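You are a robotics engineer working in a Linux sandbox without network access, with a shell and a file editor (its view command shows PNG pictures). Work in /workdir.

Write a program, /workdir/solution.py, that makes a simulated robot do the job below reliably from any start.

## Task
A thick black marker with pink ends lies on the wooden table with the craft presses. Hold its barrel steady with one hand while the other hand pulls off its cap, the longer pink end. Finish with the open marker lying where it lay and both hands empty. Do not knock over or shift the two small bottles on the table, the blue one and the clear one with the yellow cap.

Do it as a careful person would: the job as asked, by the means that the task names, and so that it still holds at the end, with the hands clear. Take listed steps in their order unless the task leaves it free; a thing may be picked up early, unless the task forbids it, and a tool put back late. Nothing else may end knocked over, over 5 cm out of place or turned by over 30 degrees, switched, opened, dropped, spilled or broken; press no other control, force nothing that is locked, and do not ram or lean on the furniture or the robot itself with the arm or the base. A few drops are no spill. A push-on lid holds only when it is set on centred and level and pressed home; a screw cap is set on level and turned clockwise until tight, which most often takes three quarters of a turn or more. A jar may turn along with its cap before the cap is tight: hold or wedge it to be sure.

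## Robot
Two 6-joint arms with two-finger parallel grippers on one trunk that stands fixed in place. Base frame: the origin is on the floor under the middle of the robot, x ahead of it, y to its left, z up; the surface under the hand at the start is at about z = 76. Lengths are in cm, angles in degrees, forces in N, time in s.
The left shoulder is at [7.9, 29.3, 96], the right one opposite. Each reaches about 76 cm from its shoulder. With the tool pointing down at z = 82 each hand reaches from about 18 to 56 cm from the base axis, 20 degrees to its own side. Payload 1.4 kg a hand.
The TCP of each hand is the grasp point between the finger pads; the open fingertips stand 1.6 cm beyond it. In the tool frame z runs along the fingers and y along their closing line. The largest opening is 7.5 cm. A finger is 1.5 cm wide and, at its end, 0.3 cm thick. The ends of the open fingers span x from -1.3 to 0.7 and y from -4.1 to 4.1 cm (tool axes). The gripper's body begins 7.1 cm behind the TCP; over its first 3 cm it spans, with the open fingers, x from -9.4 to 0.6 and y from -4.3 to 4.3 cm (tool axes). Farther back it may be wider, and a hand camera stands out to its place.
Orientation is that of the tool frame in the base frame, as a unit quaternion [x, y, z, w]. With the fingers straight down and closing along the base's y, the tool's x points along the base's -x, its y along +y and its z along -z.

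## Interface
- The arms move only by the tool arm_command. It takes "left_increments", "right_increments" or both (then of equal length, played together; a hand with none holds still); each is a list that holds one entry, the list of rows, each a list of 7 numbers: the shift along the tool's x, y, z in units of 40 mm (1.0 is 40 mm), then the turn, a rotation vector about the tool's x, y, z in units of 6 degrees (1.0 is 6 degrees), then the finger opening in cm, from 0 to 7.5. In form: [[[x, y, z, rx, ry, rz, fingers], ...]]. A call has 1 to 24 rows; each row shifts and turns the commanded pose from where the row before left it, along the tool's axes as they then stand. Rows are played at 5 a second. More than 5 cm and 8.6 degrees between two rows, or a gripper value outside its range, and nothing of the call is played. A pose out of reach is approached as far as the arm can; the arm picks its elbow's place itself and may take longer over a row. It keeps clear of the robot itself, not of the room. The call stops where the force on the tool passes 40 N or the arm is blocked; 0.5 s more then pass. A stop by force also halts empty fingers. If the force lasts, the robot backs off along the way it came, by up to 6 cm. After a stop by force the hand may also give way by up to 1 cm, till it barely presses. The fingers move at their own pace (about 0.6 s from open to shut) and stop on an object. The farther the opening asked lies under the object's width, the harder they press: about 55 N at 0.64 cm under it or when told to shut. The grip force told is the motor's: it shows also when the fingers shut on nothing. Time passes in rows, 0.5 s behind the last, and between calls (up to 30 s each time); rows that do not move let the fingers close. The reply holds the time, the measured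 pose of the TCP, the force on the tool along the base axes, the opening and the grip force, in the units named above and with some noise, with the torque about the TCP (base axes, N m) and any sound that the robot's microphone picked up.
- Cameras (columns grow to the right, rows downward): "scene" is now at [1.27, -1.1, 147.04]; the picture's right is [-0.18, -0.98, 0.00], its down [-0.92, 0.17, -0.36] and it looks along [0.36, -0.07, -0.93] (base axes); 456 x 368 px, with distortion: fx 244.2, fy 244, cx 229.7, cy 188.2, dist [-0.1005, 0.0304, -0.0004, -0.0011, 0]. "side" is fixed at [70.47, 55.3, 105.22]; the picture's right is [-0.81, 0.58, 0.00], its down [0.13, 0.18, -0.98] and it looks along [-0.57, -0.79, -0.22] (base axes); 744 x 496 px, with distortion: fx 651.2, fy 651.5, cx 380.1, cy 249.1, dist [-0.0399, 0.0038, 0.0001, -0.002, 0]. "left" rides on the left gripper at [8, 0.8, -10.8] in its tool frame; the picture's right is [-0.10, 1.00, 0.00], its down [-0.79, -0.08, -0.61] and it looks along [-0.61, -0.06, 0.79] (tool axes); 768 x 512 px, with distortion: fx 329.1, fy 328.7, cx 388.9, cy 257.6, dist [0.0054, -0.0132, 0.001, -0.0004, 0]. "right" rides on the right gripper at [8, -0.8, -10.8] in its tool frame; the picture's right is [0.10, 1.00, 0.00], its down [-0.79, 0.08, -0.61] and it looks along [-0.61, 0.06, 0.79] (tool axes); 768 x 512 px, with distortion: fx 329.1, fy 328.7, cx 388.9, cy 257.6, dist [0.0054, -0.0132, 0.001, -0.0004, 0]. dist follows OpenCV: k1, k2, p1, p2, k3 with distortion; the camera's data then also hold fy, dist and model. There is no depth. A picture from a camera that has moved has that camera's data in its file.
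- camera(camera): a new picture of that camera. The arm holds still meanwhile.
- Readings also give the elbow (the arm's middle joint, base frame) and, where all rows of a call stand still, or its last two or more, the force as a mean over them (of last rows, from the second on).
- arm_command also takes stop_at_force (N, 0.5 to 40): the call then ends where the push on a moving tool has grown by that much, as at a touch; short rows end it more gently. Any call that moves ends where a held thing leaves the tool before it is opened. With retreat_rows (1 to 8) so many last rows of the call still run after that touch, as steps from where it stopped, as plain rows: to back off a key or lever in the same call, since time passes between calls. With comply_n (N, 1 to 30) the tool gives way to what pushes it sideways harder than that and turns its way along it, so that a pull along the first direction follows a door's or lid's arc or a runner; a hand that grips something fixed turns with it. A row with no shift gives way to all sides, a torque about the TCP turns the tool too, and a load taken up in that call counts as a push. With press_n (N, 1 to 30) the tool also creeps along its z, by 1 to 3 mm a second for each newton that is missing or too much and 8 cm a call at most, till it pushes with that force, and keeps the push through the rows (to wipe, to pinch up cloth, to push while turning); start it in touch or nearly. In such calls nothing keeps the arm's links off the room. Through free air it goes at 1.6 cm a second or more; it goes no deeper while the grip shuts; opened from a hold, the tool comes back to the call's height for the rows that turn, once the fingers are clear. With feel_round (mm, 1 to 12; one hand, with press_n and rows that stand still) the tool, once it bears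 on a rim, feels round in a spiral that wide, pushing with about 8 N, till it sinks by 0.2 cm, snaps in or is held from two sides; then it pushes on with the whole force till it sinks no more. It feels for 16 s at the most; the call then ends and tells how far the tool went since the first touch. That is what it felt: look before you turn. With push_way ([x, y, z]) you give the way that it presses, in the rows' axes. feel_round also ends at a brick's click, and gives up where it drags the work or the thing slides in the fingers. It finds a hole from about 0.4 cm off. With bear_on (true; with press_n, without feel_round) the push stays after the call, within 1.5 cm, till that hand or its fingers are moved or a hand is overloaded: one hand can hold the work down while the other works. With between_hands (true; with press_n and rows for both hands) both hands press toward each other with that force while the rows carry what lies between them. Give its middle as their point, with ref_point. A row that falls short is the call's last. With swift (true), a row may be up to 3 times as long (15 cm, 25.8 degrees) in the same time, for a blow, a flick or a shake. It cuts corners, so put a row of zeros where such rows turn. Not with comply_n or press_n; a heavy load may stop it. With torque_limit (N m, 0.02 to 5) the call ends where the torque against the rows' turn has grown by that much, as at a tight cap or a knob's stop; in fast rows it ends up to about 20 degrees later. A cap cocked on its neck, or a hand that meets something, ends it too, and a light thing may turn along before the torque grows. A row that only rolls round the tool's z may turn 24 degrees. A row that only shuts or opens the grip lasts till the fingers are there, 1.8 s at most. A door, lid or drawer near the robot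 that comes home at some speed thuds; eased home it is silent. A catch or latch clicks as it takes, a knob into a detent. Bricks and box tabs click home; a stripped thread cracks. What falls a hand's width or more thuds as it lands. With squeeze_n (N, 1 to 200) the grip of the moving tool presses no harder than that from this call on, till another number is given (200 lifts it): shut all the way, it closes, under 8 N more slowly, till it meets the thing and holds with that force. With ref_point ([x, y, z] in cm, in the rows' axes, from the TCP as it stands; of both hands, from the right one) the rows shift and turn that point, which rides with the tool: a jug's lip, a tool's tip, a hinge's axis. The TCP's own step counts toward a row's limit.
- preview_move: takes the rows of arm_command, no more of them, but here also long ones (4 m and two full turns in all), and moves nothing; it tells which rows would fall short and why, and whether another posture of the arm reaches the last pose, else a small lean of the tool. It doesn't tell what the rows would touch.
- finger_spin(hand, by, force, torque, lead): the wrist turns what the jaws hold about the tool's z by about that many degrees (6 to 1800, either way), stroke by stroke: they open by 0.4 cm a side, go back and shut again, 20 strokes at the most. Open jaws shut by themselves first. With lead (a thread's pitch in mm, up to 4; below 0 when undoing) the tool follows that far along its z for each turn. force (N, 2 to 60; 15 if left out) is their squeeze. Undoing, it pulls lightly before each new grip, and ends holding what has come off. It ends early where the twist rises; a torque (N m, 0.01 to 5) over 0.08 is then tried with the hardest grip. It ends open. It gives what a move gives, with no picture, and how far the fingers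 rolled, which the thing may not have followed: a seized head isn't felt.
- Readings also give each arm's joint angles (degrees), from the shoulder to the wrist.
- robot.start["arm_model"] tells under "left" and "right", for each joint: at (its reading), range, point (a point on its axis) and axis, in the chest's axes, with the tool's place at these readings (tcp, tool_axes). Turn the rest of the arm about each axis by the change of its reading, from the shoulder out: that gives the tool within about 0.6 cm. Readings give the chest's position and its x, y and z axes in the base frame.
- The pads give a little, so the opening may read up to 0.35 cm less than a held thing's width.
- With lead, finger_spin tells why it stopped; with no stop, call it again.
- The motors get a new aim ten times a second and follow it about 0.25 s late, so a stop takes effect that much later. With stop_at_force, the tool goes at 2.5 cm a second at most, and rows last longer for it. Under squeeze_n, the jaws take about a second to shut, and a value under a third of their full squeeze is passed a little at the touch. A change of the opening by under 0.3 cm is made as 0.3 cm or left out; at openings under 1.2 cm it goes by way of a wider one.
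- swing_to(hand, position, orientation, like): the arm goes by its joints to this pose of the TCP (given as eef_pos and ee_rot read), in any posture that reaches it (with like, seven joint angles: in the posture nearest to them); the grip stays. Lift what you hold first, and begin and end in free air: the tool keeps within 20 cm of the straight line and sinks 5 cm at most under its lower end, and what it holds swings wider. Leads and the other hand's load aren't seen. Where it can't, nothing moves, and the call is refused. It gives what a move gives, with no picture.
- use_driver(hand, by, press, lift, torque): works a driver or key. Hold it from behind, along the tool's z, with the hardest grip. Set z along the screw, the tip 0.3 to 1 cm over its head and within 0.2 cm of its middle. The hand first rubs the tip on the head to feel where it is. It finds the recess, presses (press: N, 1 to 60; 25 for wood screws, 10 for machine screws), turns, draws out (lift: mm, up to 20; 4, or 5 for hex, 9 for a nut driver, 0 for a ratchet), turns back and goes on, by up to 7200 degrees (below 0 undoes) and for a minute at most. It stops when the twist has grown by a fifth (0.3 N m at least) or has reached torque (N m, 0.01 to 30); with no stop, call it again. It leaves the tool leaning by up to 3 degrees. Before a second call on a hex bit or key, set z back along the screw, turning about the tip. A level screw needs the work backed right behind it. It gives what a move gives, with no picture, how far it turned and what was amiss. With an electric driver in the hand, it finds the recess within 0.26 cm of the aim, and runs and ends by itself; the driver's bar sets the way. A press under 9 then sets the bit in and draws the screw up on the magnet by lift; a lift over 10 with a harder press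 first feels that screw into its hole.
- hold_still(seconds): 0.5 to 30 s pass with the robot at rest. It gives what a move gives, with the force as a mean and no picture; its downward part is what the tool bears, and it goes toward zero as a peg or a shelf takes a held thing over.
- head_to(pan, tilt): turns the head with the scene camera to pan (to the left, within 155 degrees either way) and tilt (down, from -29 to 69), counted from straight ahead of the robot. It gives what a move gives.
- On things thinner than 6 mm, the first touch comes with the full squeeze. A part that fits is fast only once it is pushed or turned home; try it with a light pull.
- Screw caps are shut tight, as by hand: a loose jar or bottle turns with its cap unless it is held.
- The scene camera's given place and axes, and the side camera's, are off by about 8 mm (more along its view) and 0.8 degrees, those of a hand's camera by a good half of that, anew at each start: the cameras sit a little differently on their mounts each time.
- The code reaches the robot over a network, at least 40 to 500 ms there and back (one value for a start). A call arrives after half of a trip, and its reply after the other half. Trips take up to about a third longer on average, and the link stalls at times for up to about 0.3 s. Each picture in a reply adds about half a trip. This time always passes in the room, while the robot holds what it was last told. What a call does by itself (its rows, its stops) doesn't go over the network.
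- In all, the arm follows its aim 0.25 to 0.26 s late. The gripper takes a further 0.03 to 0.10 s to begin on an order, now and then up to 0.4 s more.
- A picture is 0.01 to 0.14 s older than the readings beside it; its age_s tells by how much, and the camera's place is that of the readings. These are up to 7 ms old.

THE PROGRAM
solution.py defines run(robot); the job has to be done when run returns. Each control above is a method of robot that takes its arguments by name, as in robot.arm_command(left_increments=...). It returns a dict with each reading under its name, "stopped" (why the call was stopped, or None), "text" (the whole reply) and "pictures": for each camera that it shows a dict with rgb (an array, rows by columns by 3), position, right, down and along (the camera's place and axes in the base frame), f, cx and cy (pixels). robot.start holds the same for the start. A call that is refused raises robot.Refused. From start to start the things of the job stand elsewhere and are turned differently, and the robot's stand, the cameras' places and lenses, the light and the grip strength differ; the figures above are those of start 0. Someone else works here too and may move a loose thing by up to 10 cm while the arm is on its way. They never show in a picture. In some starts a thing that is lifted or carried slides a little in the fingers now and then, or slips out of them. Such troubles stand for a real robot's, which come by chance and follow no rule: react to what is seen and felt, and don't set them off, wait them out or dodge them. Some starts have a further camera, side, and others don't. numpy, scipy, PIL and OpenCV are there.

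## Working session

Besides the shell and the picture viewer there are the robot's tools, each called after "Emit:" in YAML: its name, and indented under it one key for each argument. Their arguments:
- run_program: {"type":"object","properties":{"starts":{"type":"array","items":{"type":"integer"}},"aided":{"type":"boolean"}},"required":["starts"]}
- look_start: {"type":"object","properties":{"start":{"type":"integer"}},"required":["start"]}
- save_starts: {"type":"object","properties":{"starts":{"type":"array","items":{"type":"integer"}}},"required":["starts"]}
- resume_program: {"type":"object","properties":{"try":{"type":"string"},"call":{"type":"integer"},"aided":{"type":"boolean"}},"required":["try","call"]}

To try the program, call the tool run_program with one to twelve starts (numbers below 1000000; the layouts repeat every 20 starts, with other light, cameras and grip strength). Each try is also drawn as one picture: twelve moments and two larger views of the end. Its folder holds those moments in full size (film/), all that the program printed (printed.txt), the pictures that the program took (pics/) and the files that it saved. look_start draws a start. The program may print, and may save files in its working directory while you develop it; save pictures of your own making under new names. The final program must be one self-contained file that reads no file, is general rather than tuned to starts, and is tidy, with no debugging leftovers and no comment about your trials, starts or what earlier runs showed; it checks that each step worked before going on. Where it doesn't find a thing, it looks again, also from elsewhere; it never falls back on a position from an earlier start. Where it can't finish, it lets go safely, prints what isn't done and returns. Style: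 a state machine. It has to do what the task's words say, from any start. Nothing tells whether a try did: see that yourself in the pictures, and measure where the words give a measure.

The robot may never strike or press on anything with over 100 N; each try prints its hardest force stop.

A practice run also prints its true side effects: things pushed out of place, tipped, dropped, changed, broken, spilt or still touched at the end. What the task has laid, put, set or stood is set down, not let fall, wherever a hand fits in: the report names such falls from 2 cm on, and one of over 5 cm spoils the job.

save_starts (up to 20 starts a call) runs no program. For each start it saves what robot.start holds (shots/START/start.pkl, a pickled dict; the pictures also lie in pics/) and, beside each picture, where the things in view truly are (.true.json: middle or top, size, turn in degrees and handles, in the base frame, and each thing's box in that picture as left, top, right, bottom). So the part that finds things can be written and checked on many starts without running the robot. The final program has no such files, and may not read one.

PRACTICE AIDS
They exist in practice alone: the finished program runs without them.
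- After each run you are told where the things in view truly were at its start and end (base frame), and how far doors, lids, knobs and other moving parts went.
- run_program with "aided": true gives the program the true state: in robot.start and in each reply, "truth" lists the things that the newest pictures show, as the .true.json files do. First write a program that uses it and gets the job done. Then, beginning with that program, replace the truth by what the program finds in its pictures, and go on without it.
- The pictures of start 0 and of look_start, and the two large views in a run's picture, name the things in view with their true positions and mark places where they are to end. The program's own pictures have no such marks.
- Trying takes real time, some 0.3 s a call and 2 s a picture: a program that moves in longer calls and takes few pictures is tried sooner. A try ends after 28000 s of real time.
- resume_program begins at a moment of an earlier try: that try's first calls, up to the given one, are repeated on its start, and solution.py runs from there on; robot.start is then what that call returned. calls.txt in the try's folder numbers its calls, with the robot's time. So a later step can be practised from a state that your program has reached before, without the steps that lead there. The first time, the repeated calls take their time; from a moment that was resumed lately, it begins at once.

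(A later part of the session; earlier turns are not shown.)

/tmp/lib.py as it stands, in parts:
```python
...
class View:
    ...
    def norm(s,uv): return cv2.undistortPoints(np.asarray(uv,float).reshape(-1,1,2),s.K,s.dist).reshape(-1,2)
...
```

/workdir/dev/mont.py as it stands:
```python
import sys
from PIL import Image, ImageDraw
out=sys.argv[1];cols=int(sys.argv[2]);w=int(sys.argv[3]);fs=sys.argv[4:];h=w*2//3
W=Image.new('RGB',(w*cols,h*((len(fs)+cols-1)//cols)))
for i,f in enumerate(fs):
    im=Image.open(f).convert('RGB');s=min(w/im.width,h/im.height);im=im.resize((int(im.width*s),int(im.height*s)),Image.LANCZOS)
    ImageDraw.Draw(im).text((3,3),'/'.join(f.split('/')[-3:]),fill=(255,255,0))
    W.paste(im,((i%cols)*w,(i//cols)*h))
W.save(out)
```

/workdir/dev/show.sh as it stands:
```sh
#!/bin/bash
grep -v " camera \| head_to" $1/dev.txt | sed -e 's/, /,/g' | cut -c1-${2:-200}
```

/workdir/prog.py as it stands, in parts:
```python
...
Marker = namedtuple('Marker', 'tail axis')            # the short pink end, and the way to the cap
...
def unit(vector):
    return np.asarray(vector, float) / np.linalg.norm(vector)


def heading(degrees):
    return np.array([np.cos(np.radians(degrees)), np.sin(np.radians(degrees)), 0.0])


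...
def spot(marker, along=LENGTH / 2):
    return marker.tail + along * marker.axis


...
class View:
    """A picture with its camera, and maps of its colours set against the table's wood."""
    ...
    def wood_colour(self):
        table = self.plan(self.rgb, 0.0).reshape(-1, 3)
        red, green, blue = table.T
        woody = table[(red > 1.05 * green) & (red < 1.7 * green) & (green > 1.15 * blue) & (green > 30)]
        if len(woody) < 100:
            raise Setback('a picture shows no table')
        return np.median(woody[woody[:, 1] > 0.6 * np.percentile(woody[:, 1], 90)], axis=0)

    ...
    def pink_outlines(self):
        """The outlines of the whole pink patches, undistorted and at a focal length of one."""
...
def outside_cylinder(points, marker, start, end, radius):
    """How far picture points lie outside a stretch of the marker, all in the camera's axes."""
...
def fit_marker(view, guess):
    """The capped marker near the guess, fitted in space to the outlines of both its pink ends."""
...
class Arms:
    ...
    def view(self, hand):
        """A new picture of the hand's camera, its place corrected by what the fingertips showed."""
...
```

Emit:
run_program:
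  starts: [21,24,26,32,33,35]
  aided: true

```text
start 21: the program ran to its end; ended at 114 s after 74 calls; force stops 0; side effects: none; picture: runs/011_start21/film.png
truly, at the start (base frame, cm): art marker middle [33.0, 1.1, 77.0], turned 180.0 degrees; ink refill bottle middle [36.2, -21.5, 82.4], turned 93.0 degrees; sample bottle middle [39.0, 20.0, 80.1], turned 180.0 degrees; lid middle [39.0, 20.0, 83.8], turned 180.0 degrees; marker cap middle [33.0, 6.2, 77.0], turned 180.0 degrees; lid middle [36.2, -21.5, 88.3], turned 93.0 degrees; gift tag middle [52.0, 21.0, 76.0], turned -94.0 degrees; stamp card middle [52.0, 33.0, 76.0], turned -89.0 degrees; mushroom postcard middle [55.0, 7.5, 76.0], turned -180.0 degrees; gift tag middle [63.0, 21.0, 76.0], turned -85.0 degrees; stamp card middle [63.0, 33.0, 76.0], turned -93.0 degrees; cat postcard middle [55.0, -5.0, 76.0], turned 179.0 degrees; red ink pad middle [51.0, 48.0, 76.7], turned -90.0 degrees; carded strawberry bag middle [55.0, -19.5, 76.2], turned -91.0 degrees; thank you stamp middle [62.0, 48.0, 79.7], turned -90.0 degrees
truly, at the end (base frame, cm): art marker middle [33.0, 1.1, 76.9], turned -179.0 degrees; ink refill bottle middle [36.2, -21.5, 82.4], turned 93.0 degrees; sample bottle middle [39.0, 20.0, 80.1], turned 180.0 degrees; red ink pad middle [51.0, 48.0, 76.7], turned -90.0 degrees; mushroom badge middle [50.5, -55.0, 76.3], turned 151.0 degrees; heart badge middle [50.5, -46.5, 76.3], turned 161.0 degrees; lid middle [36.2, -21.5, 88.3], turned 93.0 degrees; finished work tray middle [35.0, -77.0, 77.7], turned -90.0 degrees; lid middle [39.0, 20.0, 83.8], turned 180.0 degrees; stamp card middle [52.0, 33.0, 76.0], turned -89.0 degrees; cat badge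 middle [59.0, -55.0, 76.3], turned -166.0 degrees; fish badge middle [59.0, -46.5, 76.3], turned 155.0 degrees; pencil middle [58.0, 59.0, 76.3], turned 178.0 degrees; thank you stamp middle [62.0, 48.0, 79.7], turned -90.0 degrees; pencil middle [58.0, 62.6, 76.3], turned -178.0 degrees; carded bear bag middle [55.0, -32.0, 76.2], turned -92.0 degrees
Done: the cap is off and the open marker lies where it lay.

start 24: the program ran to its end; ended at 53 s after 37 calls; force stops 0; side effects: none; picture: runs/011_start24/film.png
truly, at the start (base frame, cm): art marker middle [33.0, 1.1, 77.0], turned 180.0 degrees; ink refill bottle middle [33.3, -25.0, 82.4], turned 117.0 degrees; sample bottle middle [39.0, 20.0, 80.1], turned 180.0 degrees; lid middle [39.0, 20.0, 83.8], turned 180.0 degrees; lid middle [33.3, -25.0, 88.3], turned 117.0 degrees; gift tag middle [52.0, 21.0, 76.0], turned -94.0 degrees; marker cap middle [33.0, 6.2, 77.0], turned 180.0 degrees; stamp card middle [52.0, 33.0, 76.0], turned -89.0 degrees; mushroom postcard middle [55.0, 7.5, 76.0], turned -180.0 degrees; gift tag middle [63.0, 21.0, 76.0], turned -85.0 degrees; stamp card middle [63.0, 33.0, 76.0], turned -93.0 degrees; carded strawberry bag middle [55.0, -19.5, 76.2], turned -91.0 degrees; red ink pad middle [51.0, 48.0, 76.7], turned -90.0 degrees; cat postcard middle [55.0, -5.0, 76.0], turned 179.0 degrees; carded bear bag middle [55.0, -32.0, 76.2], turned -92.0 degrees; thank you stamp middle [62.0, 48.0, 79.7], turned -90.0 degrees
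truly, at the end (base frame, cm): art marker middle [33.2, 1.2, 76.9], turned 177.0 degrees; ink refill bottle middle [33.3, -25.0, 82.4], turned 117.0 degrees; sample bottle middle [39.0, 20.0, 80.1], turned 180.0 degrees; lid middle [33.3, -25.0, 88.3], turned 117.0 degrees; heart badge middle [50.5, -46.5, 76.3], turned 161.0 degrees; red ink pad middle [51.0, 48.0, 76.7], turned -90.0 degrees; mushroom badge middle [50.5, -55.0, 76.3], turned 151.0 degrees; lid middle [39.0, 20.0, 83.8], turned 180.0 degrees; stamp card middle [52.0, 33.0, 76.0], turned -89.0 degrees; fish badge middle [59.0, -46.5, 76.3], turned 155.0 degrees; cloud sticker pack middle [31.0, 76.6, 76.9], turned -90.0 degrees; cat badge middle [59.0, -55.0, 76.3], turned -166.0 degrees; pencil middle [58.0, 59.0, 76.3], turned 178.0 degrees; carded bear bag middle [55.0, -32.0, 76.2], turned -92.0 degrees; finished work tray middle [35.0, -77.0, 77.7], turned -90.0 degrees; thank you stamp middle [62.0, 48.0, 79.7], turned -90.0 degrees
Done: the cap is off and the open marker lies where it lay.

start 26: the program ran to its end; ended at 68 s after 40 calls; force stops 0; side effects: none; picture: runs/011_start26/film.png
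truly, at the start (base frame, cm): art marker middle [33.0, 1.1, 77.0], turned 180.0 degrees; ink refill bottle middle [39.9, -16.3, 82.4], turned -174.0 degrees; sample bottle middle [39.0, 20.0, 80.1], turned 180.0 degrees; lid middle [39.9, -16.3, 88.3], turned -174.0 degrees; lid middle [39.0, 20.0, 83.8], turned 180.0 degrees; marker cap middle [33.0, 6.2, 77.0], turned 180.0 degrees; carded strawberry bag middle [55.0, -19.5, 76.2], turned -91.0 degrees; gift tag middle [52.0, 21.0, 76.0], turned -94.0 degrees; mushroom postcard middle [55.0, 7.5, 76.0], turned -180.0 degrees; cat postcard middle [55.0, -5.0, 76.0], turned 179.0 degrees; carded bear bag middle [55.0, -32.0, 76.2], turned -92.0 degrees; stamp card middle [52.0, 33.0, 76.0], turned -89.0 degrees; heart badge middle [50.5, -46.5, 76.3], turned 161.0 degrees; gift tag middle [63.0, 21.0, 76.0], turned -85.0 degrees; fish badge middle [59.0, -46.5, 76.3], turned 155.0 degrees; stamp card middle [63.0, 33.0, 76.0], turned -93.0 degrees
truly, at the end (base frame, cm): art marker middle [33.4, 1.3, 76.9], turned 180.0 degrees; ink refill bottle middle [39.9, -16.3, 82.4], turned -174.0 degrees; sample bottle middle [39.0, 20.0, 80.1], turned 180.0 degrees; red ink pad middle [51.0, 48.0, 76.7], turned -90.0 degrees; heart badge middle [50.5, -46.5, 76.3], turned 161.0 degrees; mushroom badge middle [50.5, -55.0, 76.3], turned 151.0 degrees; cloud sticker pack middle [31.0, 76.6, 76.9], turned -90.0 degrees; lid middle [39.0, 20.0, 83.8], turned 180.0 degrees; stamp card middle [52.0, 33.0, 76.0], turned -89.0 degrees; finished work tray middle [35.0, -77.0, 77.7], turned -90.0 degrees; fish badge middle [59.0, -46.5, 76.3], turned 155.0 degrees; pencil middle [58.0, 59.0, 76.3], turned 178.0 degrees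; cat badge middle [59.0, -55.0, 76.3], turned -166.0 degrees; thank you stamp middle [62.0, 48.0, 79.7], turned -90.0 degrees; pencil middle [58.0, 62.6, 76.3], turned -178.0 degrees; lid middle [39.9, -16.3, 88.3], turned -174.0 degrees
Done: the cap is off and the open marker lies where it lay.

start 32: the program ran to its end; ended at 120 s after 74 calls; force stops 0; side effects: none; picture: runs/011_start32/film.png
truly, at the start (base frame, cm): art marker middle [33.0, 6.1, 77.0], turned 180.0 degrees; ink refill bottle middle [36.7, -19.1, 82.4], turned 137.0 degrees; sample bottle middle [39.0, 25.0, 80.1], turned 180.0 degrees; lid middle [36.7, -19.1, 88.3], turned 137.0 degrees; lid middle [39.0, 25.0, 83.8], turned 180.0 degrees; marker cap middle [33.0, 11.2, 77.0], turned 180.0 degrees; gift tag middle [52.0, 26.0, 76.0], turned -94.0 degrees; mushroom postcard middle [55.0, 12.5, 76.0], turned -180.0 degrees; carded strawberry bag middle [55.0, -14.5, 76.2], turned -91.0 degrees; stamp card middle [52.0, 38.0, 76.0], turned -89.0 degrees; cat postcard middle [55.0, 0.0, 76.0], turned 179.0 degrees; carded bear bag middle [55.0, -27.0, 76.2], turned -92.0 degrees; gift tag middle [63.0, 26.0, 76.0], turned -85.0 degrees; stamp card middle [63.0, 38.0, 76.0], turned -93.0 degrees; heart badge middle [50.5, -41.5, 76.3], turned 161.0 degrees; red ink pad middle [51.0, 53.0, 76.7], turned -90.0 degrees
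truly, at the end (base frame, cm): art marker middle [33.1, 6.0, 76.9], turned 180.0 degrees; ink refill bottle middle [36.7, -19.1, 82.4], turned 137.0 degrees; sample bottle middle [39.0, 25.0, 80.1], turned 180.0 degrees; mushroom badge middle [50.5, -50.0, 76.3], turned 151.0 degrees; red ink pad middle [51.0, 53.0, 76.7], turned -90.0 degrees; lid middle [39.0, 25.0, 83.8], turned 180.0 degrees; heart badge middle [50.5, -41.5, 76.3], turned 161.0 degrees; finished work tray middle [35.0, -72.0, 77.7], turned -90.0 degrees; stamp card middle [52.0, 38.0, 76.0], turned -89.0 degrees; lid middle [36.7, -19.1, 88.3], turned 137.0 degrees; cat badge middle [59.0, -50.0, 76.3], turned -166.0 degrees; fish badge middle [59.0, -41.5, 76.3], turned 155.0 degrees; thank you stamp middle [62.0, 53.0, 79.7], turned -90.0 degrees; pencil middle [58.0, 64.0, 76.3], turned 178.0 degrees; plain kraft notebook middle [57.0, -67.0, 76.6], turned -88.0 degrees; gift tag middle [52.0, 26.0, 76.0], turned -94.0 degrees
Done: the cap is off and the open marker lies where it lay.

start 33: the program ran to its end; ended at 59 s after 41 calls; force stops 0; side effects: none; picture: runs/011_start33/film.png
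truly, at the start (base frame, cm): art marker middle [38.0, -3.9, 77.0], turned 180.0 degrees; ink refill bottle middle [44.6, -30.2, 82.4], turned -63.0 degrees; sample bottle middle [44.0, 15.0, 80.1], turned 180.0 degrees; lid middle [44.0, 15.0, 83.8], turned 180.0 degrees; marker cap middle [38.0, 1.2, 77.0], turned 180.0 degrees; lid middle [44.6, -30.2, 88.3], turned -63.0 degrees; gift tag middle [57.0, 16.0, 76.0], turned -94.0 degrees; mushroom postcard middle [60.0, 2.5, 76.0], turned -180.0 degrees; stamp card middle [57.0, 28.0, 76.0], turned -89.0 degrees; cat postcard middle [60.0, -10.0, 76.0], turned 179.0 degrees; carded strawberry bag middle [60.0, -24.5, 76.2], turned -91.0 degrees; carded bear bag middle [60.0, -37.0, 76.2], turned -92.0 degrees; gift tag middle [68.0, 16.0, 76.0], turned -85.0 degrees; stamp card middle [68.0, 28.0, 76.0], turned -93.0 degrees; heart badge middle [55.5, -51.5, 76.3], turned 161.0 degrees
truly, at the end (base frame, cm): art marker middle [38.2, -3.4, 76.9], turned -177.0 degrees; ink refill bottle middle [44.6, -30.2, 82.4], turned -63.0 degrees; sample bottle middle [44.0, 15.0, 80.1], turned 180.0 degrees; lid middle [44.6, -30.2, 88.3], turned -63.0 degrees; cloud sticker pack middle [36.0, 71.6, 76.9], turned -90.0 degrees; heart badge middle [55.5, -51.5, 76.3], turned 161.0 degrees; red ink pad middle [56.0, 43.0, 76.7], turned -90.0 degrees; mushroom badge middle [55.5, -60.0, 76.3], turned 151.0 degrees; restock tray middle [36.0, 77.0, 77.0], turned -90.0 degrees; carded bear bag middle [60.0, -37.0, 76.2], turned -92.0 degrees; pencil middle [63.0, 54.0, 76.3], turned 178.0 degrees; fish badge middle [64.0, -51.5, 76.3], turned 155.0 degrees; pencil middle [63.0, 57.6, 76.3], turned -178.0 degrees; flower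 sticker pack middle [36.0, 82.4, 76.9], turned -90.0 degrees; fish memo block middle [57.0, 71.0, 77.1], turned -86.0 degrees; finished work tray middle [40.0, -82.0, 77.7], turned -90.0 degrees
Done: the cap is off and the open marker lies where it lay.

start 35: the program ran to its end; ended at 92 s after 49 calls; force stops 0; side effects: none; picture: runs/011_start35/film.png
truly, at the start (base frame, cm): art marker middle [38.0, 1.1, 77.0], turned 180.0 degrees; ink refill bottle middle [46.9, -21.5, 82.4], turned 66.0 degrees; sample bottle middle [44.0, 20.0, 80.1], turned 180.0 degrees; lid middle [46.9, -21.5, 88.3], turned 66.0 degrees; lid middle [44.0, 20.0, 83.8], turned 180.0 degrees; marker cap middle [38.0, 6.2, 77.0], turned 180.0 degrees; carded strawberry bag middle [60.0, -19.5, 76.2], turned -91.0 degrees; cat postcard middle [60.0, -5.0, 76.0], turned 179.0 degrees; carded bear bag middle [60.0, -32.0, 76.2], turned -92.0 degrees; mushroom postcard middle [60.0, 7.5, 76.0], turned -180.0 degrees; gift tag middle [57.0, 21.0, 76.0], turned -94.0 degrees; heart badge middle [55.5, -46.5, 76.3], turned 161.0 degrees; stamp card middle [57.0, 33.0, 76.0], turned -89.0 degrees; fish badge middle [64.0, -46.5, 76.3], turned 155.0 degrees
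truly, at the end (base frame, cm): art marker middle [37.5, 1.2, 76.9], turned -180.0 degrees; ink refill bottle middle [46.9, -21.5, 82.4], turned 66.0 degrees; sample bottle middle [44.0, 20.0, 80.1], turned 180.0 degrees; red ink pad middle [56.0, 48.0, 76.7], turned -90.0 degrees; heart badge middle [55.5, -46.5, 76.3], turned 161.0 degrees; mushroom badge middle [55.5, -55.0, 76.3], turned 151.0 degrees; lid middle [46.9, -21.5, 88.3], turned 66.0 degrees; cloud sticker pack middle [36.0, 76.6, 76.9], turned -90.0 degrees; lid middle [44.0, 20.0, 83.8], turned 180.0 degrees; finished work tray middle [40.0, -77.0, 77.7], turned -90.0 degrees; stamp card middle [57.0, 33.0, 76.0], turned -89.0 degrees; pencil middle [63.0, 59.0, 76.3], turned 178.0 degrees; restock tray middle [36.0, 82.0, 77.0], turned -90.0 degrees; fish badge middle [64.0, -46.5, 76.3], turned 155.0 degrees; cat badge middle [64.0, -55.0, 76.3], turned -166.0 degrees; carded bear bag middle [60.0, -32.0, 76.2], turned -92.0 degrees
REACH: the left hand does not see the marker
Done: the cap is off and the open marker lies where it lay.
```

```bash
cd /workdir; dev/show.sh runs/011_start35 190; ls runs/011_start35/pics
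```

```text
CALIBRATE
  3 t2.7 n2 L[30.01,14.8,101.24] F[0.0,0.7,-0.1] g7.51 R[36.19,-15.26,96.16] F[-3.5,-2.4,-3.2] g7.51  art [38.0,1.1,77.0]/180/90 cap[38.0,6.2,77.0]/180/90
  4 t6.1 n12 L[31.71,49.73,96.41] F[-5.1,-3.2,-2.3] g7.51 R[32.12,-49.77,96.93] F[-6.0,3.8,-2.2] g7.51  art [38.0,1.1,77.0]/180/90
SURVEY
  7 t8.8 n1 L[32.18,49.97,96.67] F[-7.0,-6.0,-3.2] g7.51 R[32.13,-49.99,96.92] F[0.6,0.3,2.8] g7.51  art [38.0,1.1,77.0]/180/90
  marker [38.17  0.86 76.95] yaw 0.3 True {'blue': array([ 47.4,-21.6]),'yellow': array([44.,20.])} off home 0.00 0.0
DECIDE
   State.REACH None [-3.03  4.98  0.  ]
REACH
  10 t16.3 n20 L[38.67,15.02,91.76] F[0.7,0.1,2.0] g7.51 R[38.2,-10.91,91.51] F[3.2,1.6,2.1] g7.51  art [38.0,1.1,77.0]/180/90 cap[38.0,6.2,77.0]/180/90
  sight right (array([37.95, 1.79,77.9 ]),'yaw -0.0 pitch 2.5','d 0.96 0.3')
  sight left None
  !! Setback('the left hand does not see the marker')
RECOVER
SURVEY
  13 t19.8 n4 L[38.14,15.08,95.65] F[-1.1,0.0,-3.3] g7.51 R[37.84,-10.99,95.4] F[-1.7,0.4,-2.3] g7.51  art [38.0,1.1,77.0]/180/90 cap[38.0,6.2,77.0]/180/90
  14 t24.3 n17 L[32.43,49.62,96.85] F[-5.2,-3.5,-2.8] g7.51 R[32.05,-49.61,96.84] F[-5.5,4.0,-2.7] g7.51  art [38.0,1.1,77.0]/180/90
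  marker [38.17  0.85 76.95] yaw 0.3 True {'blue': array([ 47.4,-21.6]),'yellow': array([44.,20.])} off home 0.00 0.0
DECIDE
   State.REACH None [-3.03  4.98  0.  ]
REACH
  17 t31.5 n19 L[38.55,15.06,91.51] F[2.8,-0.1,2.4] g7.51 R[39.13,-11.07,91.52] F[0.4,0.0,2.6] g7.51  art [38.0,1.1,77.0]/180/90 cap[38.0,6.2,77.0]/180/90
  sight right (array([37.99, 1.72,77.96]),'yaw 0.0 pitch 2.2','d 0.89 0.3')
  sight left (array([37.72, 1.93,76.57]),'yaw 2.9 pitch 2.4','d 1.18 2.6')
  20 t36.3 n11 L[37.35,7.87,84.25] F[2.7,0.2,1.3] g4.21 R[37.64,-2.88,85.01] F[-1.9,-3.4,2.0] g4.21  art [38.0,1.1,77.0]/180/90 cap[38.0,6.2,77.0]/180/90
  sight right (array([37.67, 1.31,77.82]),'yaw 0.3 pitch 2.0','d 0.52 0.3')
  sight left (array([37.84, 1.97,76.85]),'yaw 3.2 pitch 2.4','d 0.12 0.4')
  23 t40.2 n7 L[37.57,7.67,80.69] F[0.5,1.2,1.7] g4.21 R[37.78,-2.19,81.43] F[-2.7,-1.8,2.7] g4.21  art [38.0,1.1,77.0]/180/90 cap[38.0,6.2,77.0]/180/90
  sight right (array([37.66, 1.24,77.7 ]),'yaw 0.3 pitch 2.3','d 0.07 0.1')
  sight left (array([37.94, 1.66,76.76]),'yaw 3.0 pitch 1.9','d 0.32 0.2')
  26 t43.6 n4 L[37.57,7.48,78.9] F[0.0,0.6,2.4] g4.21 R[37.58,-2.36,79.4] F[1.6,-0.5,1.9] g4.21  art [38.0,1.1,77.0]/180/90 cap[38.0,6.2,77.0]/180/90
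  27 t44.9 n1 L[37.45,7.53,78.67] F[-1.6,1.9,1.2] g4.21 R[37.72,-2.41,79.39] F[0.6,0.5,1.1] g4.21  art [38.0,1.1,77.0]/180/90 cap[38.0,6.2,77.0]/180/90
GRIP
  28 t47.4 n7 R[37.47,-2.4,78.02] F[-4.3,-4.9,11.1] g4.18  art [38.0,1.1,77.0]/180/90 cap[38.0,6.2,77.0]/180/90
  29 t49.2 n3 R[37.72,-2.32,78.0] F[-3.7,-4.5,9.9] g1.86  art [38.0,1.1,77.0]/180/90 cap[38.0,6.2,77.0]/180/90
  30 t51.5 n7 L[37.67,7.27,77.43] F[-3.0,3.3,11.0] g4.21 r[37.73,-2.31,78.0] F[-3.9,-2.8,10.1] g1.86  art [38.1,1.1,77.0]/179/90 cap[38.1,6.2,77.1]/179/90
  31 t53.3 n3 L[37.63,7.29,77.37] F[-4.2,4.4,10.8] g2.0 r[37.6,-2.27,78.0] F[-4.1,-4.9,10.9] g1.86  art [37.9,1.1,77.0]/-180/90 cap[37.9,6.3,77.1]/-180/90
PULL
  32 t56.3 n10 L[37.75,7.74,77.31] F[-1.7,-4.1,4.0] g2.0 R[37.47,-2.58,77.71] F[0.3,-0.1,18.9] g1.86  art [37.9,1.1,77.0]/-180/90 cap[37.9,6.3,77.1]/-180/90
  33 t57.6 n2 L[37.72,7.74,77.32] F[-1.3,-5.2,2.4] g2.0 R[37.44,-2.57,77.7] F[0.9,0.3,17.7] g1.86  art [37.9,1.1,77.0]/-180/90 cap[37.9,6.3,77.1]/-180/90
  34 t59.4 n4 L[37.75,7.73,77.32] F[-0.4,-4.9,4.5] g2.0 R[37.52,-2.68,77.72] F[-0.9,-0.5,17.3] g1.86  art [37.9,1.1,77.0]/-180/90 cap[37.9,6.3,77.1]/-180/90
  35 t61.2 n4 L[37.74,7.74,77.32] F[-0.7,-4.3,3.4] g2.0 R[37.45,-2.53,77.71] F[-1.1,-0.4,17.9] g1.86  art [37.9,1.2,77.0]/-180/90 cap[37.9,6.3,77.1]/-180/90
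  36 t63.0 n4 L[37.7,7.75,77.31] F[-3.5,-2.9,3.7] g2.0 R[37.42,-2.49,77.7] F[-2.5,-1.2,18.4] g1.86  art [37.9,1.2,77.0]/-180/90 cap[37.9,6.3,77.1]/-180/89
  37 t65.0 n4 L[37.74,7.78,77.34] F[2.0,-7.7,0.6] g2.0 R[37.41,-2.48,77.72] F[0.1,-1.5,17.3] g1.86  art [37.9,1.2,77.0]/-180/90 cap[37.9,6.3,77.1]/-180/89
  38 t67.2 n6 L[37.92,10.34,77.37] F[-4.2,4.9,9.4] g2.0 R[37.41,-2.55,77.71] F[-0.6,-1.7,16.7] g1.86  heard: pop art [37.9,1.1,77.0]/180/90 cap[38.3,9.3,77.0]/-175/87
SET_DOWN
  39 t69.4 n6 L[38.02,10.71,77.47] F[2.8,-2.1,-0.3] g2.0 r[37.41,-2.55,77.71] F[-0.4,-1.8,18.0] g1.86  art [37.9,1.1,77.0]/180/90 cap[38.2,9.5,77.1]/180/91
  40 t72.7 n11 L[34.16,12.77,77.51] F[2.3,-2.5,-1.3] g2.0 R[37.52,-2.33,78.14] F[-3.2,-2.1,0.1] g1.86  art [37.8,1.1,77.0]/180/90 cap[34.3,11.5,77.1]/179/91
  41 t73.8 n1 L[34.31,12.55,77.7] F[2.6,-0.3,-0.9] g2.0 R[37.51,-2.26,78.17] F[-0.8,-1.6,-0.9] g1.86  art [37.8,1.1,77.0]/180/90 cap[34.5,11.4,77.4]/180/91
  42 t75.6 n4 l[34.41,12.52,77.74] F[1.0,0.3,-0.9] g2.0 R[37.64,-2.2,78.01] F[-3.0,-4.5,9.7] g1.86  art [37.9,1.2,77.0]/180/90 cap[34.6,11.3,77.4]/180/91
  43 t77.5 n5 L[34.87,12.23,77.35] F[-5.2,4.0,10.1] g2.0 r[37.65,-2.2,78.01] F[-2.9,-2.7,7.9] g1.86  art [37.9,1.2,77.0]/180/90 cap[35.1,11.1,77.1]/180/92
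  44 t79.8 n3 L[35.17,12.22,77.38] F[-4.0,3.3,9.1] g2.61 R[37.66,-2.2,78.12] F[-0.4,-0.6,0.2] g2.55  art [37.5,1.2,76.9]/-180/90 cap[35.2,11.1,77.0]/-180/88
  45 t81.5 n3 L[35.89,12.13,77.5] F[-2.4,3.5,9.2] g4.21 R[37.67,-2.21,78.12] F[1.3,-0.6,0.5] g4.15  art [37.5,1.2,76.9]/-180/90 cap[35.2,11.0,77.0]/-179/88
SURVEY
  46 t85.3 n14 L[35.83,12.2,96.42] F[-0.9,0.3,-2.1] g4.21 R[37.5,-2.1,95.8] F[-0.3,-0.2,-1.9] g4.15  art [37.5,1.2,76.9]/-180/90 cap[35.2,11.0,77.0]/-179/88
  47 t89.8 n17 L[31.88,49.66,96.81] F[-6.4,-4.4,-2.8] g7.51 R[32.08,-49.72,97.12] F[-7.0,4.9,-3.4] g7.45  art [37.5,1.2,76.9]/-180/90
  marker [37.84  1.05 76.95] yaw -1.0 False {'blue': array([ 47.4,-21.6]),'yellow': array([44.,20.])} off home 0.39 1.3
DECIDE
   State.END None [-3.03  4.98  0.  ]
mount {'left': array([ 0.36, 0.2 ,-1.06]),'right': array([ 0.44, 0.3 ,-0.15])} TRAIL cali surv deci reac reco surv deci reac grip pull set_ surv deci
000_left.json
000_left.png
000_right.json
000_right.png
000_scene.json
000_scene.png
000_side.json
000_side.png
001_left.json
001_left.png
002_right.json
002_right.png
006_left.json
006_left.png
007_right.json
007_right.png
010_scene.json
010_scene.png
013_right.json
013_right.png
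014_left.json
014_left.png
019_scene.json
019_scene.png
022_right.json
022_right.png
023_left.json
023_left.png
025_right.json
025_right.png
027_left.json
027_left.png
029_right.json
029_right.png
030_left.json
030_left.png
062_scene.json
062_scene.png
```

```bash
cd /workdir; python3 dev/mont.py /tmp/m.png 2 700 runs/011_start35/pics/014_left.png runs/011_start35/pics/023_left.png; cat > dev/lg.py <<'E'
import gzip,pickle,sys
sys.path.insert(0,'/workdir')
def load(d): return pickle.load(gzip.open(f'/workdir/runs/{d}/log.pkl.gz'))
E
cat > /tmp/t1.py <<'E'
import sys; sys.path.insert(0,'/workdir/dev')
from lg import *
import prog as P, numpy as np
L=load('011_start35')
for i in (12,19):
    n,kw,r=L[i]; v=P.View(r['pictures']['left']); print(i,n,kw)
    g=P.Marker(np.array([38.17,0.86-6,76.95]),P.heading(90.3))
    print([ (o.mean(0).round(2), np.ptp(o,axis=0).round(2)) for o in v.pink_outlines()])
    ls=P.least_squares
    def f(*a,**k):
        x=ls(*a,**k); print('  fit',x.x.round(2),x.fun.std().round(2),x.nfev); return x
    P.least_squares=f
    print(P.fit_marker(v,g)); P.least_squares=ls
E
python3 /tmp/t1.py
```

```text
12 camera {'camera': 'left'}
[(array([-0.08, -0.52]), array([0.1 , 0.16])), (array([ 0.63, -0.49]), array([0.12, 0.06])), (array([ 0.43, -0.41]), array([0.02, 0.01])), (array([-0.02, -0.31]), array([0.05, 0.03])), (array([ 0.88, -0.2 ]), array([0.44, 0.13])), (array([ 0.96, -0.01]), array([0.28, 0.3 ])), (array([ 0.72, -0.07]), array([0.09, 0.03])), (array([ 0.72, -0.04]), array([0.05, 0.02])), (array([-0.77,  0.2 ]), array([0.02, 0.03])), (array([-0.71,  0.24]), array([0.01, 0.02])), (array([-0.74,  0.33]), array([0.03, 0.05])), (array([-0.12,  0.37]), array([0.03, 0.02])), (array([-0.12,  0.39]), array([0.03, 0.01])), (array([-0.94,  0.51]), array([0.05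, 0.05])), (array([-0.59,  0.51]), array([0.03, 0.03])), (array([-0.57,  0.6 ]), array([0.02, 0.06])), (array([-1.07,  0.62]), array([0.02, 0.03])), (array([0.53, 0.67]), array([0.02, 0.03])), (array([0.45, 0.69]), array([0.05, 0.03])), (array([-0.79,  0.7 ]), array([0.03, 0.05])), (array([0.5 , 0.75]), array([0.12, 0.04]))]
  fit [-0.24 -0.64 -0.55  0.06 -0.07] 1.86 9
  fit [11.62 10.42  2.38  0.17  0.53] 3.71 40
  fit [-0.18  6.01  3.4  -1.27  0.29] 2.26 40
None
19 camera {'camera': 'left'}
[(array([-0.07, -0.5 ]), array([0.1 , 0.16])), (array([ 0.63, -0.46]), array([0.12, 0.06])), (array([ 0.43, -0.39]), array([0.02, 0.01])), (array([-0.02, -0.29]), array([0.05, 0.03])), (array([ 0.89, -0.18]), array([0.44, 0.13])), (array([0.96, 0.01]), array([0.28, 0.3 ])), (array([ 0.72, -0.05]), array([0.09, 0.03])), (array([ 0.72, -0.01]), array([0.05, 0.02])), (array([-0.77,  0.21]), array([0.02, 0.03])), (array([-0.64,  0.24]), array([0.02, 0.03])), (array([-0.75,  0.34]), array([0.03, 0.05])), (array([-0.13,  0.38]), array([0.03, 0.02])), (array([-0.09,  0.41]), array([0.02, 0.03])), (array([-0.13,  0.41]), array([0.03, 0.01])), (array([-0.95,  0.52]), array([0.05, 0.05])), (array([-0.6 ,  0.53]), array([0.03, 0.03])), (array([-0.58,  0.61]), array([0.02, 0.06])), (array([-1.08,  0.63]), array([0.02, 0.03])), (array([0.44, 0.7 ]), array([0.05, 0.05])), (array([-0.8 ,  0.71]), array([0.03, 0.05])), (array([0.53, 0.7 ]), array([0.03, 0.03]))]
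  fit [-0.21 -0.59 -0.57  0.06 -0.06] 1.81 10
  fit [ 23.04 -16.82 -14.72  -0.97   0.37] 1.5 30
  fit [-0.63  6.64  3.98 -2.01 -0.1 ] 2.03 40
None
```

View /tmp/m.png

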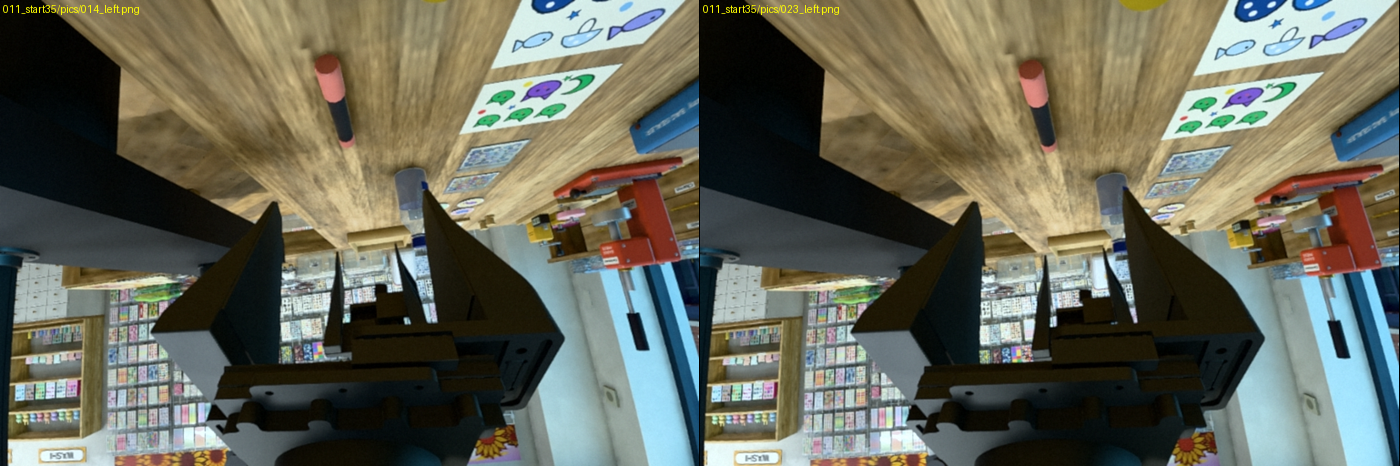

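```bash
cd /workdir; cat > /tmp/t2.py <<'E'
import sys; sys.path.insert(0,'/workdir/dev')
from lg import *
import prog as P, numpy as np, cv2
L=load('011_start35')
out=[]
for i in (12,19):
    n,kw,r=L[i]; v=P.View(r['pictures']['left'])
    x0,y0=320,40;S=6
    im=cv2.resize(r['pictures']['left']['rgb'][y0:y0+140,x0:x0+100],None,fx=S,fy=S,interpolation=cv2.INTER_NEAREST)
    for o in v.pink_outlines():
        px=o*v.focal+v.lens[:2,2]
        for p in px: cv2.circle(im,tuple(((p-[x0,y0]+.5)*S).astype(int).tolist()),2,(0,255,0),-1)
    pk=cv2.resize(np.uint8(np.clip(v.pink[y0:y0+140,x0:x0+100]*400,0,255)),None,fx=S,fy=S,interpolation=cv2.INTER_NEAREST)
    out+=[im,np.dstack([pk]*3)]
    print(v.wood_colour(), v.pink[y0+28,x0+40], v.pink[y0+60,x0+45])
cv2.imwrite('/tmp/m.png',cv2.resize(np.hstack(out)[...,::-1],None,fx=.6,fy=.6,interpolation=cv2.INTER_AREA))
E
python3 /tmp/t2.py
```

```text
[172.5625   155.4043   115.168945] 0.22195077 0.34939638
[176.78223  159.18408  118.109375] 0.1723544 0.35006145
```

View /tmp/m.png

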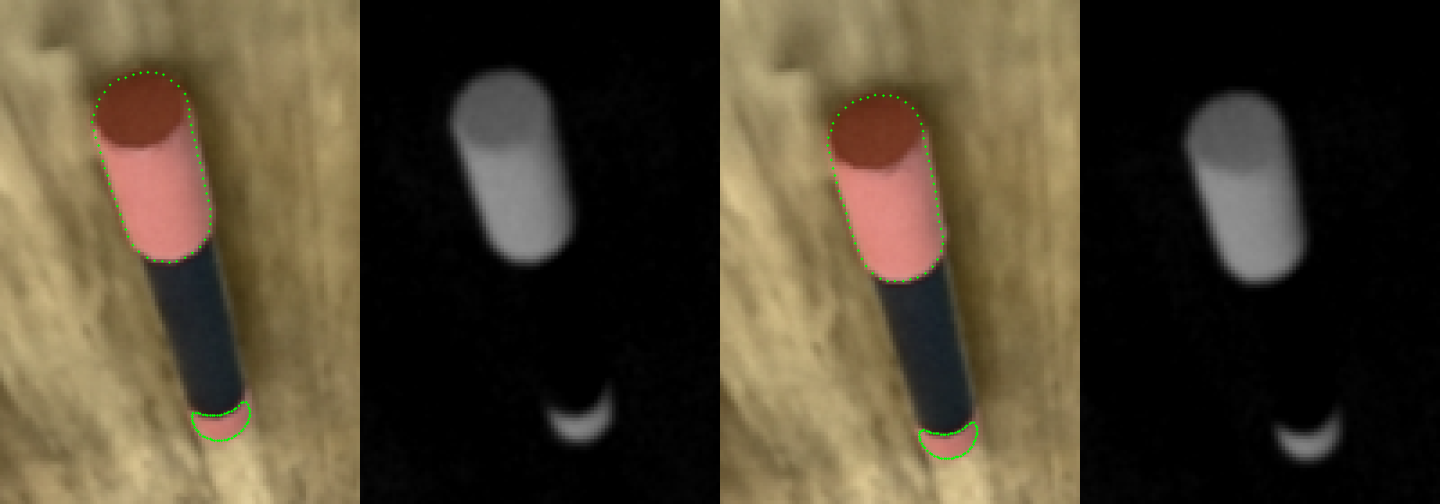

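```bash
cd /workdir; cat > dev/u5.py <<'E'
# hand pictures of REACH from logs, fits from perturbed guesses
import sys,glob,os; sys.path.insert(0,'/workdir/dev')
from lg import *
import numpy as np, cv2, importlib
np.set_printoptions(precision=2,suppress=True,linewidth=200)
import prog as P
def cases(pats):
    for d in sorted(sum([glob.glob('/workdir/runs/'+p) for p in pats],[])):
        if not os.path.exists(d+'/log.pkl.gz') or not os.path.exists(d+'/dev.txt'): continue
        L=load(os.path.basename(d)); st=None;last=None
        for l in open(d+'/dev.txt'):
            w=l.split()
            if l[0]!=' ': st=w[0]
            elif len(w)>1 and w[1]=='camera' and st=='REACH':
                i=int(w[0]);n,kw,r=L[i]; T={t['name']:t for t in r.get('truth',[])}
                if 'art marker' in T and 'marker cap' in T:
                    a=np.array(T['art marker']['centre']);b=np.array(T['marker cap']['centre']);ax=P.unit((b-a)*[1,1,0])
                    yield os.path.basename(d),i,kw['camera'],r,P.Marker(a-5.85*ax,ax)
def hull_outlines(self,mode):
    from scipy import ndimage
    count, labels, boxes, _ = cv2.connectedComponentsWithStats(np.uint8(self.pink > 0.13))
    outlines = []
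    for label in range(1, count):
        x, y, width, height, area = boxes[label]
        if area < 25 or min(x, y, labels.shape[1] - x - width, labels.shape[0] - y - height) < 4: continue
        window = np.s_[y - 4:y + height + 4, x - 4:x + width + 4]
        patch, pink = labels[window] == label, self.pink[window]
        core = ndimage.binary_erosion(patch, iterations=2)
        level = np.median(pink[core]) if core.sum() > 4 else pink[patch].max()
        fine = cv2.resize(pink * ndimage.binary_dilation(patch, iterations=2), None, fx=4, fy=4)
        contour = max(cv2.findContours(np.uint8(fine > level / 2), cv2.RETR_EXTERNAL, cv2.CHAIN_APPROX_NONE)[0], key=len)
        hull=cv2.convexHull(contour)
        if mode==0: contour=hull[:,0]
        else:
            contour=contour[:,0][np.linspace(0, len(contour), 60, endpoint=False).astype(int)]
            contour=np.array([p for p in contour if cv2.pointPolygonTest(hull,p.tolist(),True)<2.5])
        pixels = (contour + 0.5) / 4 - 0.5 + [x - 4, y - 4]
        outlines.append(cv2.undistortPoints(pixels[:, None], self.lens, self.distortion)[:, 0])
    return outlines
def fit2(view,guess,outl,bias):
    side = P.unit(np.cross(P.UP, guess.axis))
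    varied=lambda c:P.Marker(guess.tail + c[:3], P.unit(guess.axis + c[3] * side + c[4] * P.UP))
    seen=lambda m:P.Marker((m.tail - view.position) @ view.axes, m.axis @ view.axes)
    def misfit(c,t,k):
        m=seen(varied(c))
        return np.r_[P.outside_cylinder(t,m,0,P.TAIL_END,P.BARREL_RADIUS),P.outside_cylinder(k,m,P.CAP_START,P.LENGTH,P.CAP_RADIUS)]*view.focal-bias
    ends = np.array([P.spot(seen(guess), a) for a in (P.TAIL_END / 2, P.CAP_MIDDLE)]);ends = ends[:, :2] / ends[:, 2:]
    def unl(pair):
        t,c=(o.mean(0)-e for o,e in zip(pair,ends)); return 2*np.linalg.norm(t-c)+np.linalg.norm(t)
    for pair in sorted(P.permutations(outl,2),key=unl)[:3]:
        f=P.least_squares(misfit,np.zeros(5),args=pair,loss='soft_l1',f_scale=.5,x_scale=[1,1,1,.1,.1],max_nfev=40)
        if f.fun.std()<.7: return varied(f.x),f.fun.std()
    return None,None
if __name__=='__main__':
    rng=np.random.default_rng(0); D={0:[],1:[]}; fails={'old':0,0:0,1:0};n=0
    for d,i,h,r,g in cases(['010*','011*']):
        v=P.View(r['pictures'][h]);O={m:hull_outlines(v,m) for m in (0,1)}
        res={'old':[],0:[],1:[]}
        for k in range(3):
            gg=P.Marker(g.tail+rng.normal(0,1.0,3),P.unit(g.axis+rng.normal(0,.05,3)));n+=1
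            res['old'].append(P.fit_marker(v,gg))
            for m in (0,1): 
                x,s=fit2(v,gg,O[m],(.35,.25)[m]);res[m].append(x)
        for m in res: fails[m]+=sum(x is None for x in res[m])
        o=[x for x in res['old'] if x]
        if o:
            along=2.5 if h=='right' else 11.75
            for m in (0,1):
                for x in res[m]:
                    if x: D[m].append(np.r_[h=='left',r[h+'_eef_pos'][2]-76,P.spot(x,along)-P.spot(o[0],along),57.3*(x.axis-o[0].axis)[[0,2]]])
    print(n,fails)
    for m in D:
        a=np.array(D[m])
        for h in (0,1):
            for lo,hi in((12,30),(6.3,12),(0,6.3)):
                b=a[(a[:,0]==h)&(a[:,1]>lo)&(a[:,1]<=hi)][:,2:]; print(m,h,lo,len(b),b.mean(0),b.std(0),np.abs(b).max(0))
E
time python3 dev/u5.py
```

```text
Traceback (most recent call last):
  File "/workdir/dev/u5.py", line 70, in <module>
    if x: D[m].append(np.r_[h=='left',r[h+'_eef_pos'][2]-76,P.spot(x,along)-P.spot(o[0],along),57.3*(x.axis-o[0].axis)[[0,2]]])
                                      ~^^^^^^^^^^^^^^
KeyError: 'right_eef_pos'

real	0m1.023s
user	0m1.084s
sys	0m0.109s
```

```bash
cd /workdir; sed -i "s/r\[h+'_eef_pos'\]\[2\]-76/v.position[2]-76-3.1/" dev/u5.py; time python3 dev/u5.py; python3 - <<'E'
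import sys; sys.path.insert(0,'/workdir/dev')
from lg import *
L=load('011_start35'); print(list(L[12][2]), list(L[12][2]['pictures']['left']))
E
```

```text
150 {'old': 9, 0: 11, 1: 33}
0 0 12 24 [-0.01  0.08 -0.07  0.02  0.07] [0.01 0.03 0.02 0.03 0.08] [0.02 0.13 0.11 0.05 0.24]
0 0 6.3 24 [-0.    0.02 -0.02 -0.01 -0.02] [0.   0.01 0.01 0.03 0.05] [0.01 0.03 0.03 0.04 0.13]
0 0 0 24 [-0.   -0.01  0.   -0.02 -0.07] [0.   0.02 0.01 0.01 0.06] [0.01 0.06 0.03 0.04 0.16]
0 1 12 23 [-0.   -0.05 -0.05  0.03 -0.1 ] [0.01 0.06 0.04 0.06 0.08] [0.01 0.14 0.1  0.15 0.18]
0 1 6.3 24 [ 0.   -0.   -0.    0.02  0.02] [0.01 0.03 0.02 0.06 0.07] [0.01 0.05 0.04 0.13 0.11]
0 1 0 20 [ 0.    0.04  0.02 -0.01  0.19] [0.   0.04 0.02 0.09 0.11] [0.01 0.13 0.08 0.15 0.48]
1 0 12 26 [-0.    0.08 -0.07 -0.    0.06] [0.   0.02 0.02 0.01 0.02] [0.01 0.12 0.09 0.01 0.09]
1 0 6.3 24 [-0.    0.03 -0.03 -0.   -0.01] [0.   0.01 0.01 0.01 0.03] [0.   0.04 0.04 0.02 0.05]
1 0 0 21 [-0.    0.02 -0.02 -0.   -0.02] [0.   0.01 0.01 0.03 0.02] [0.01 0.04 0.03 0.04 0.06]
1 1 12 18 [-0.   -0.07 -0.06 -0.   -0.12] [0.   0.01 0.   0.03 0.02] [0.01 0.08 0.07 0.05 0.15]
1 1 6.3 22 [-0.   -0.02 -0.02 -0.01 -0.03] [0.   0.   0.   0.03 0.02] [0.   0.03 0.02 0.06 0.06]
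1 1 0 6 [-0.   -0.02 -0.01 -0.03  0.02] [0.   0.   0.   0.01 0.01] [0.   0.02 0.01 0.03 0.03]
['stopped', 'text', 'taken', 'truth', 'pictures'] ['position', 'right', 'down', 'along', 'f', 'cx', 'cy', 'fy', 'dist', 'model', 'age_s', 'rgb']
real	0m29.782s
user	0m29.913s
sys	0m0.316s
```

```bash
cd /workdir; cat > /tmp/t3.py <<'E'
import sys; sys.path.insert(0,'/workdir/dev')
from u5 import *
rng=np.random.default_rng(0)
ls=P.least_squares;S=[]
def f(*a,**k):
    x=ls(*a,**k); S.append((round(float(x.fun.std()),2),round(float(np.median(np.abs(x.fun))),2),x.nfev)); return x
P.least_squares=f
ok=[]
for d,i,h,r,g in cases(['010*','011*']):
    v=P.View(r['pictures'][h]);O=hull_outlines(v,0)
    for k in range(3):
        gg=P.Marker(g.tail+rng.normal(0,1.0,3),P.unit(g.axis+rng.normal(0,.05,3)))
        S.clear();a=P.fit_marker(v,gg);s1=S[:];S.clear();b,_=fit2(v,gg,O,.35);s2=S[:]
        if a is None or b is None: print(d,i,h,round(v.position[2]-79.1,1),'old',s1[0],'hull',s2[0])
        if a and b: ok.append((h=='left',v.position[2]-79.1,s1[-1][0],s2[-1][0]))
ok=np.array(ok)
for h in (0,1):
    for lo,hi in((12,30),(6.3,12),(0,6.3)):
        b=ok[(ok[:,0]==h)&(ok[:,1]>lo)&(ok[:,1]<=hi)][:,2:];print(h,lo,b.mean(0),b.max(0))
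E
python3 /tmp/t3.py
```

```text
011_start21 34 right 4.8 old (3.32, 0.67, 16) hull (0.59, 0.27, 19)
011_start21 35 left 5.4 old (0.41, 0.19, 11) hull (0.77, 0.19, 13)
011_start21 35 left 5.4 old (0.41, 0.19, 16) hull (0.77, 0.19, 16)
011_start21 35 left 5.4 old (0.41, 0.19, 13) hull (0.77, 0.19, 15)
011_start24 11 right 15.6 old (0.31, 0.18, 14) hull (2.07, 0.32, 12)
011_start26 11 right 15.5 old (2.7, 0.43, 10) hull (0.32, 0.13, 24)
011_start26 12 left 15.6 old (1.93, 0.28, 9) hull (0.39, 0.15, 10)
011_start26 15 left 8.3 old (2.27, 0.61, 15) hull (0.32, 0.13, 22)
011_start26 15 left 8.3 old (2.27, 0.61, 16) hull (0.32, 0.13, 21)
011_start32 28 right 15.7 old (0.32, 0.21, 14) hull (2.15, 0.36, 15)
011_start32 28 right 15.7 old (0.32, 0.21, 14) hull (2.15, 0.36, 11)
011_start32 29 left 15.4 old (1.83, 0.27, 11) hull (1.98, 0.23, 11)
011_start32 29 left 15.4 old (0.27, 0.16, 15) hull (1.98, 0.23, 18)
011_start35 19 left 15.6 old (1.81, 0.33, 16) hull (1.95, 0.27, 13)
011_start35 19 left 15.6 old (1.81, 0.33, 16) hull (1.95, 0.27, 14)
011_start35 22 left 8.5 old (1.95, 0.47, 19) hull (0.32, 0.12, 17)
011_start35 25 left 5.1 old (0.41, 0.26, 17) hull (1.99, 0.46, 20)
0 12 [0.3  0.37] [0.34 0.44]
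0 6.3 [0.34 0.4 ] [0.38 0.44]
0 0 [0.4  0.42] [0.63 0.59]
1 12 [0.28 0.38] [0.34 0.45]
1 6.3 [0.27 0.35] [0.32 0.43]
1 0 [0.35 0.56] [0.42 0.69]
```

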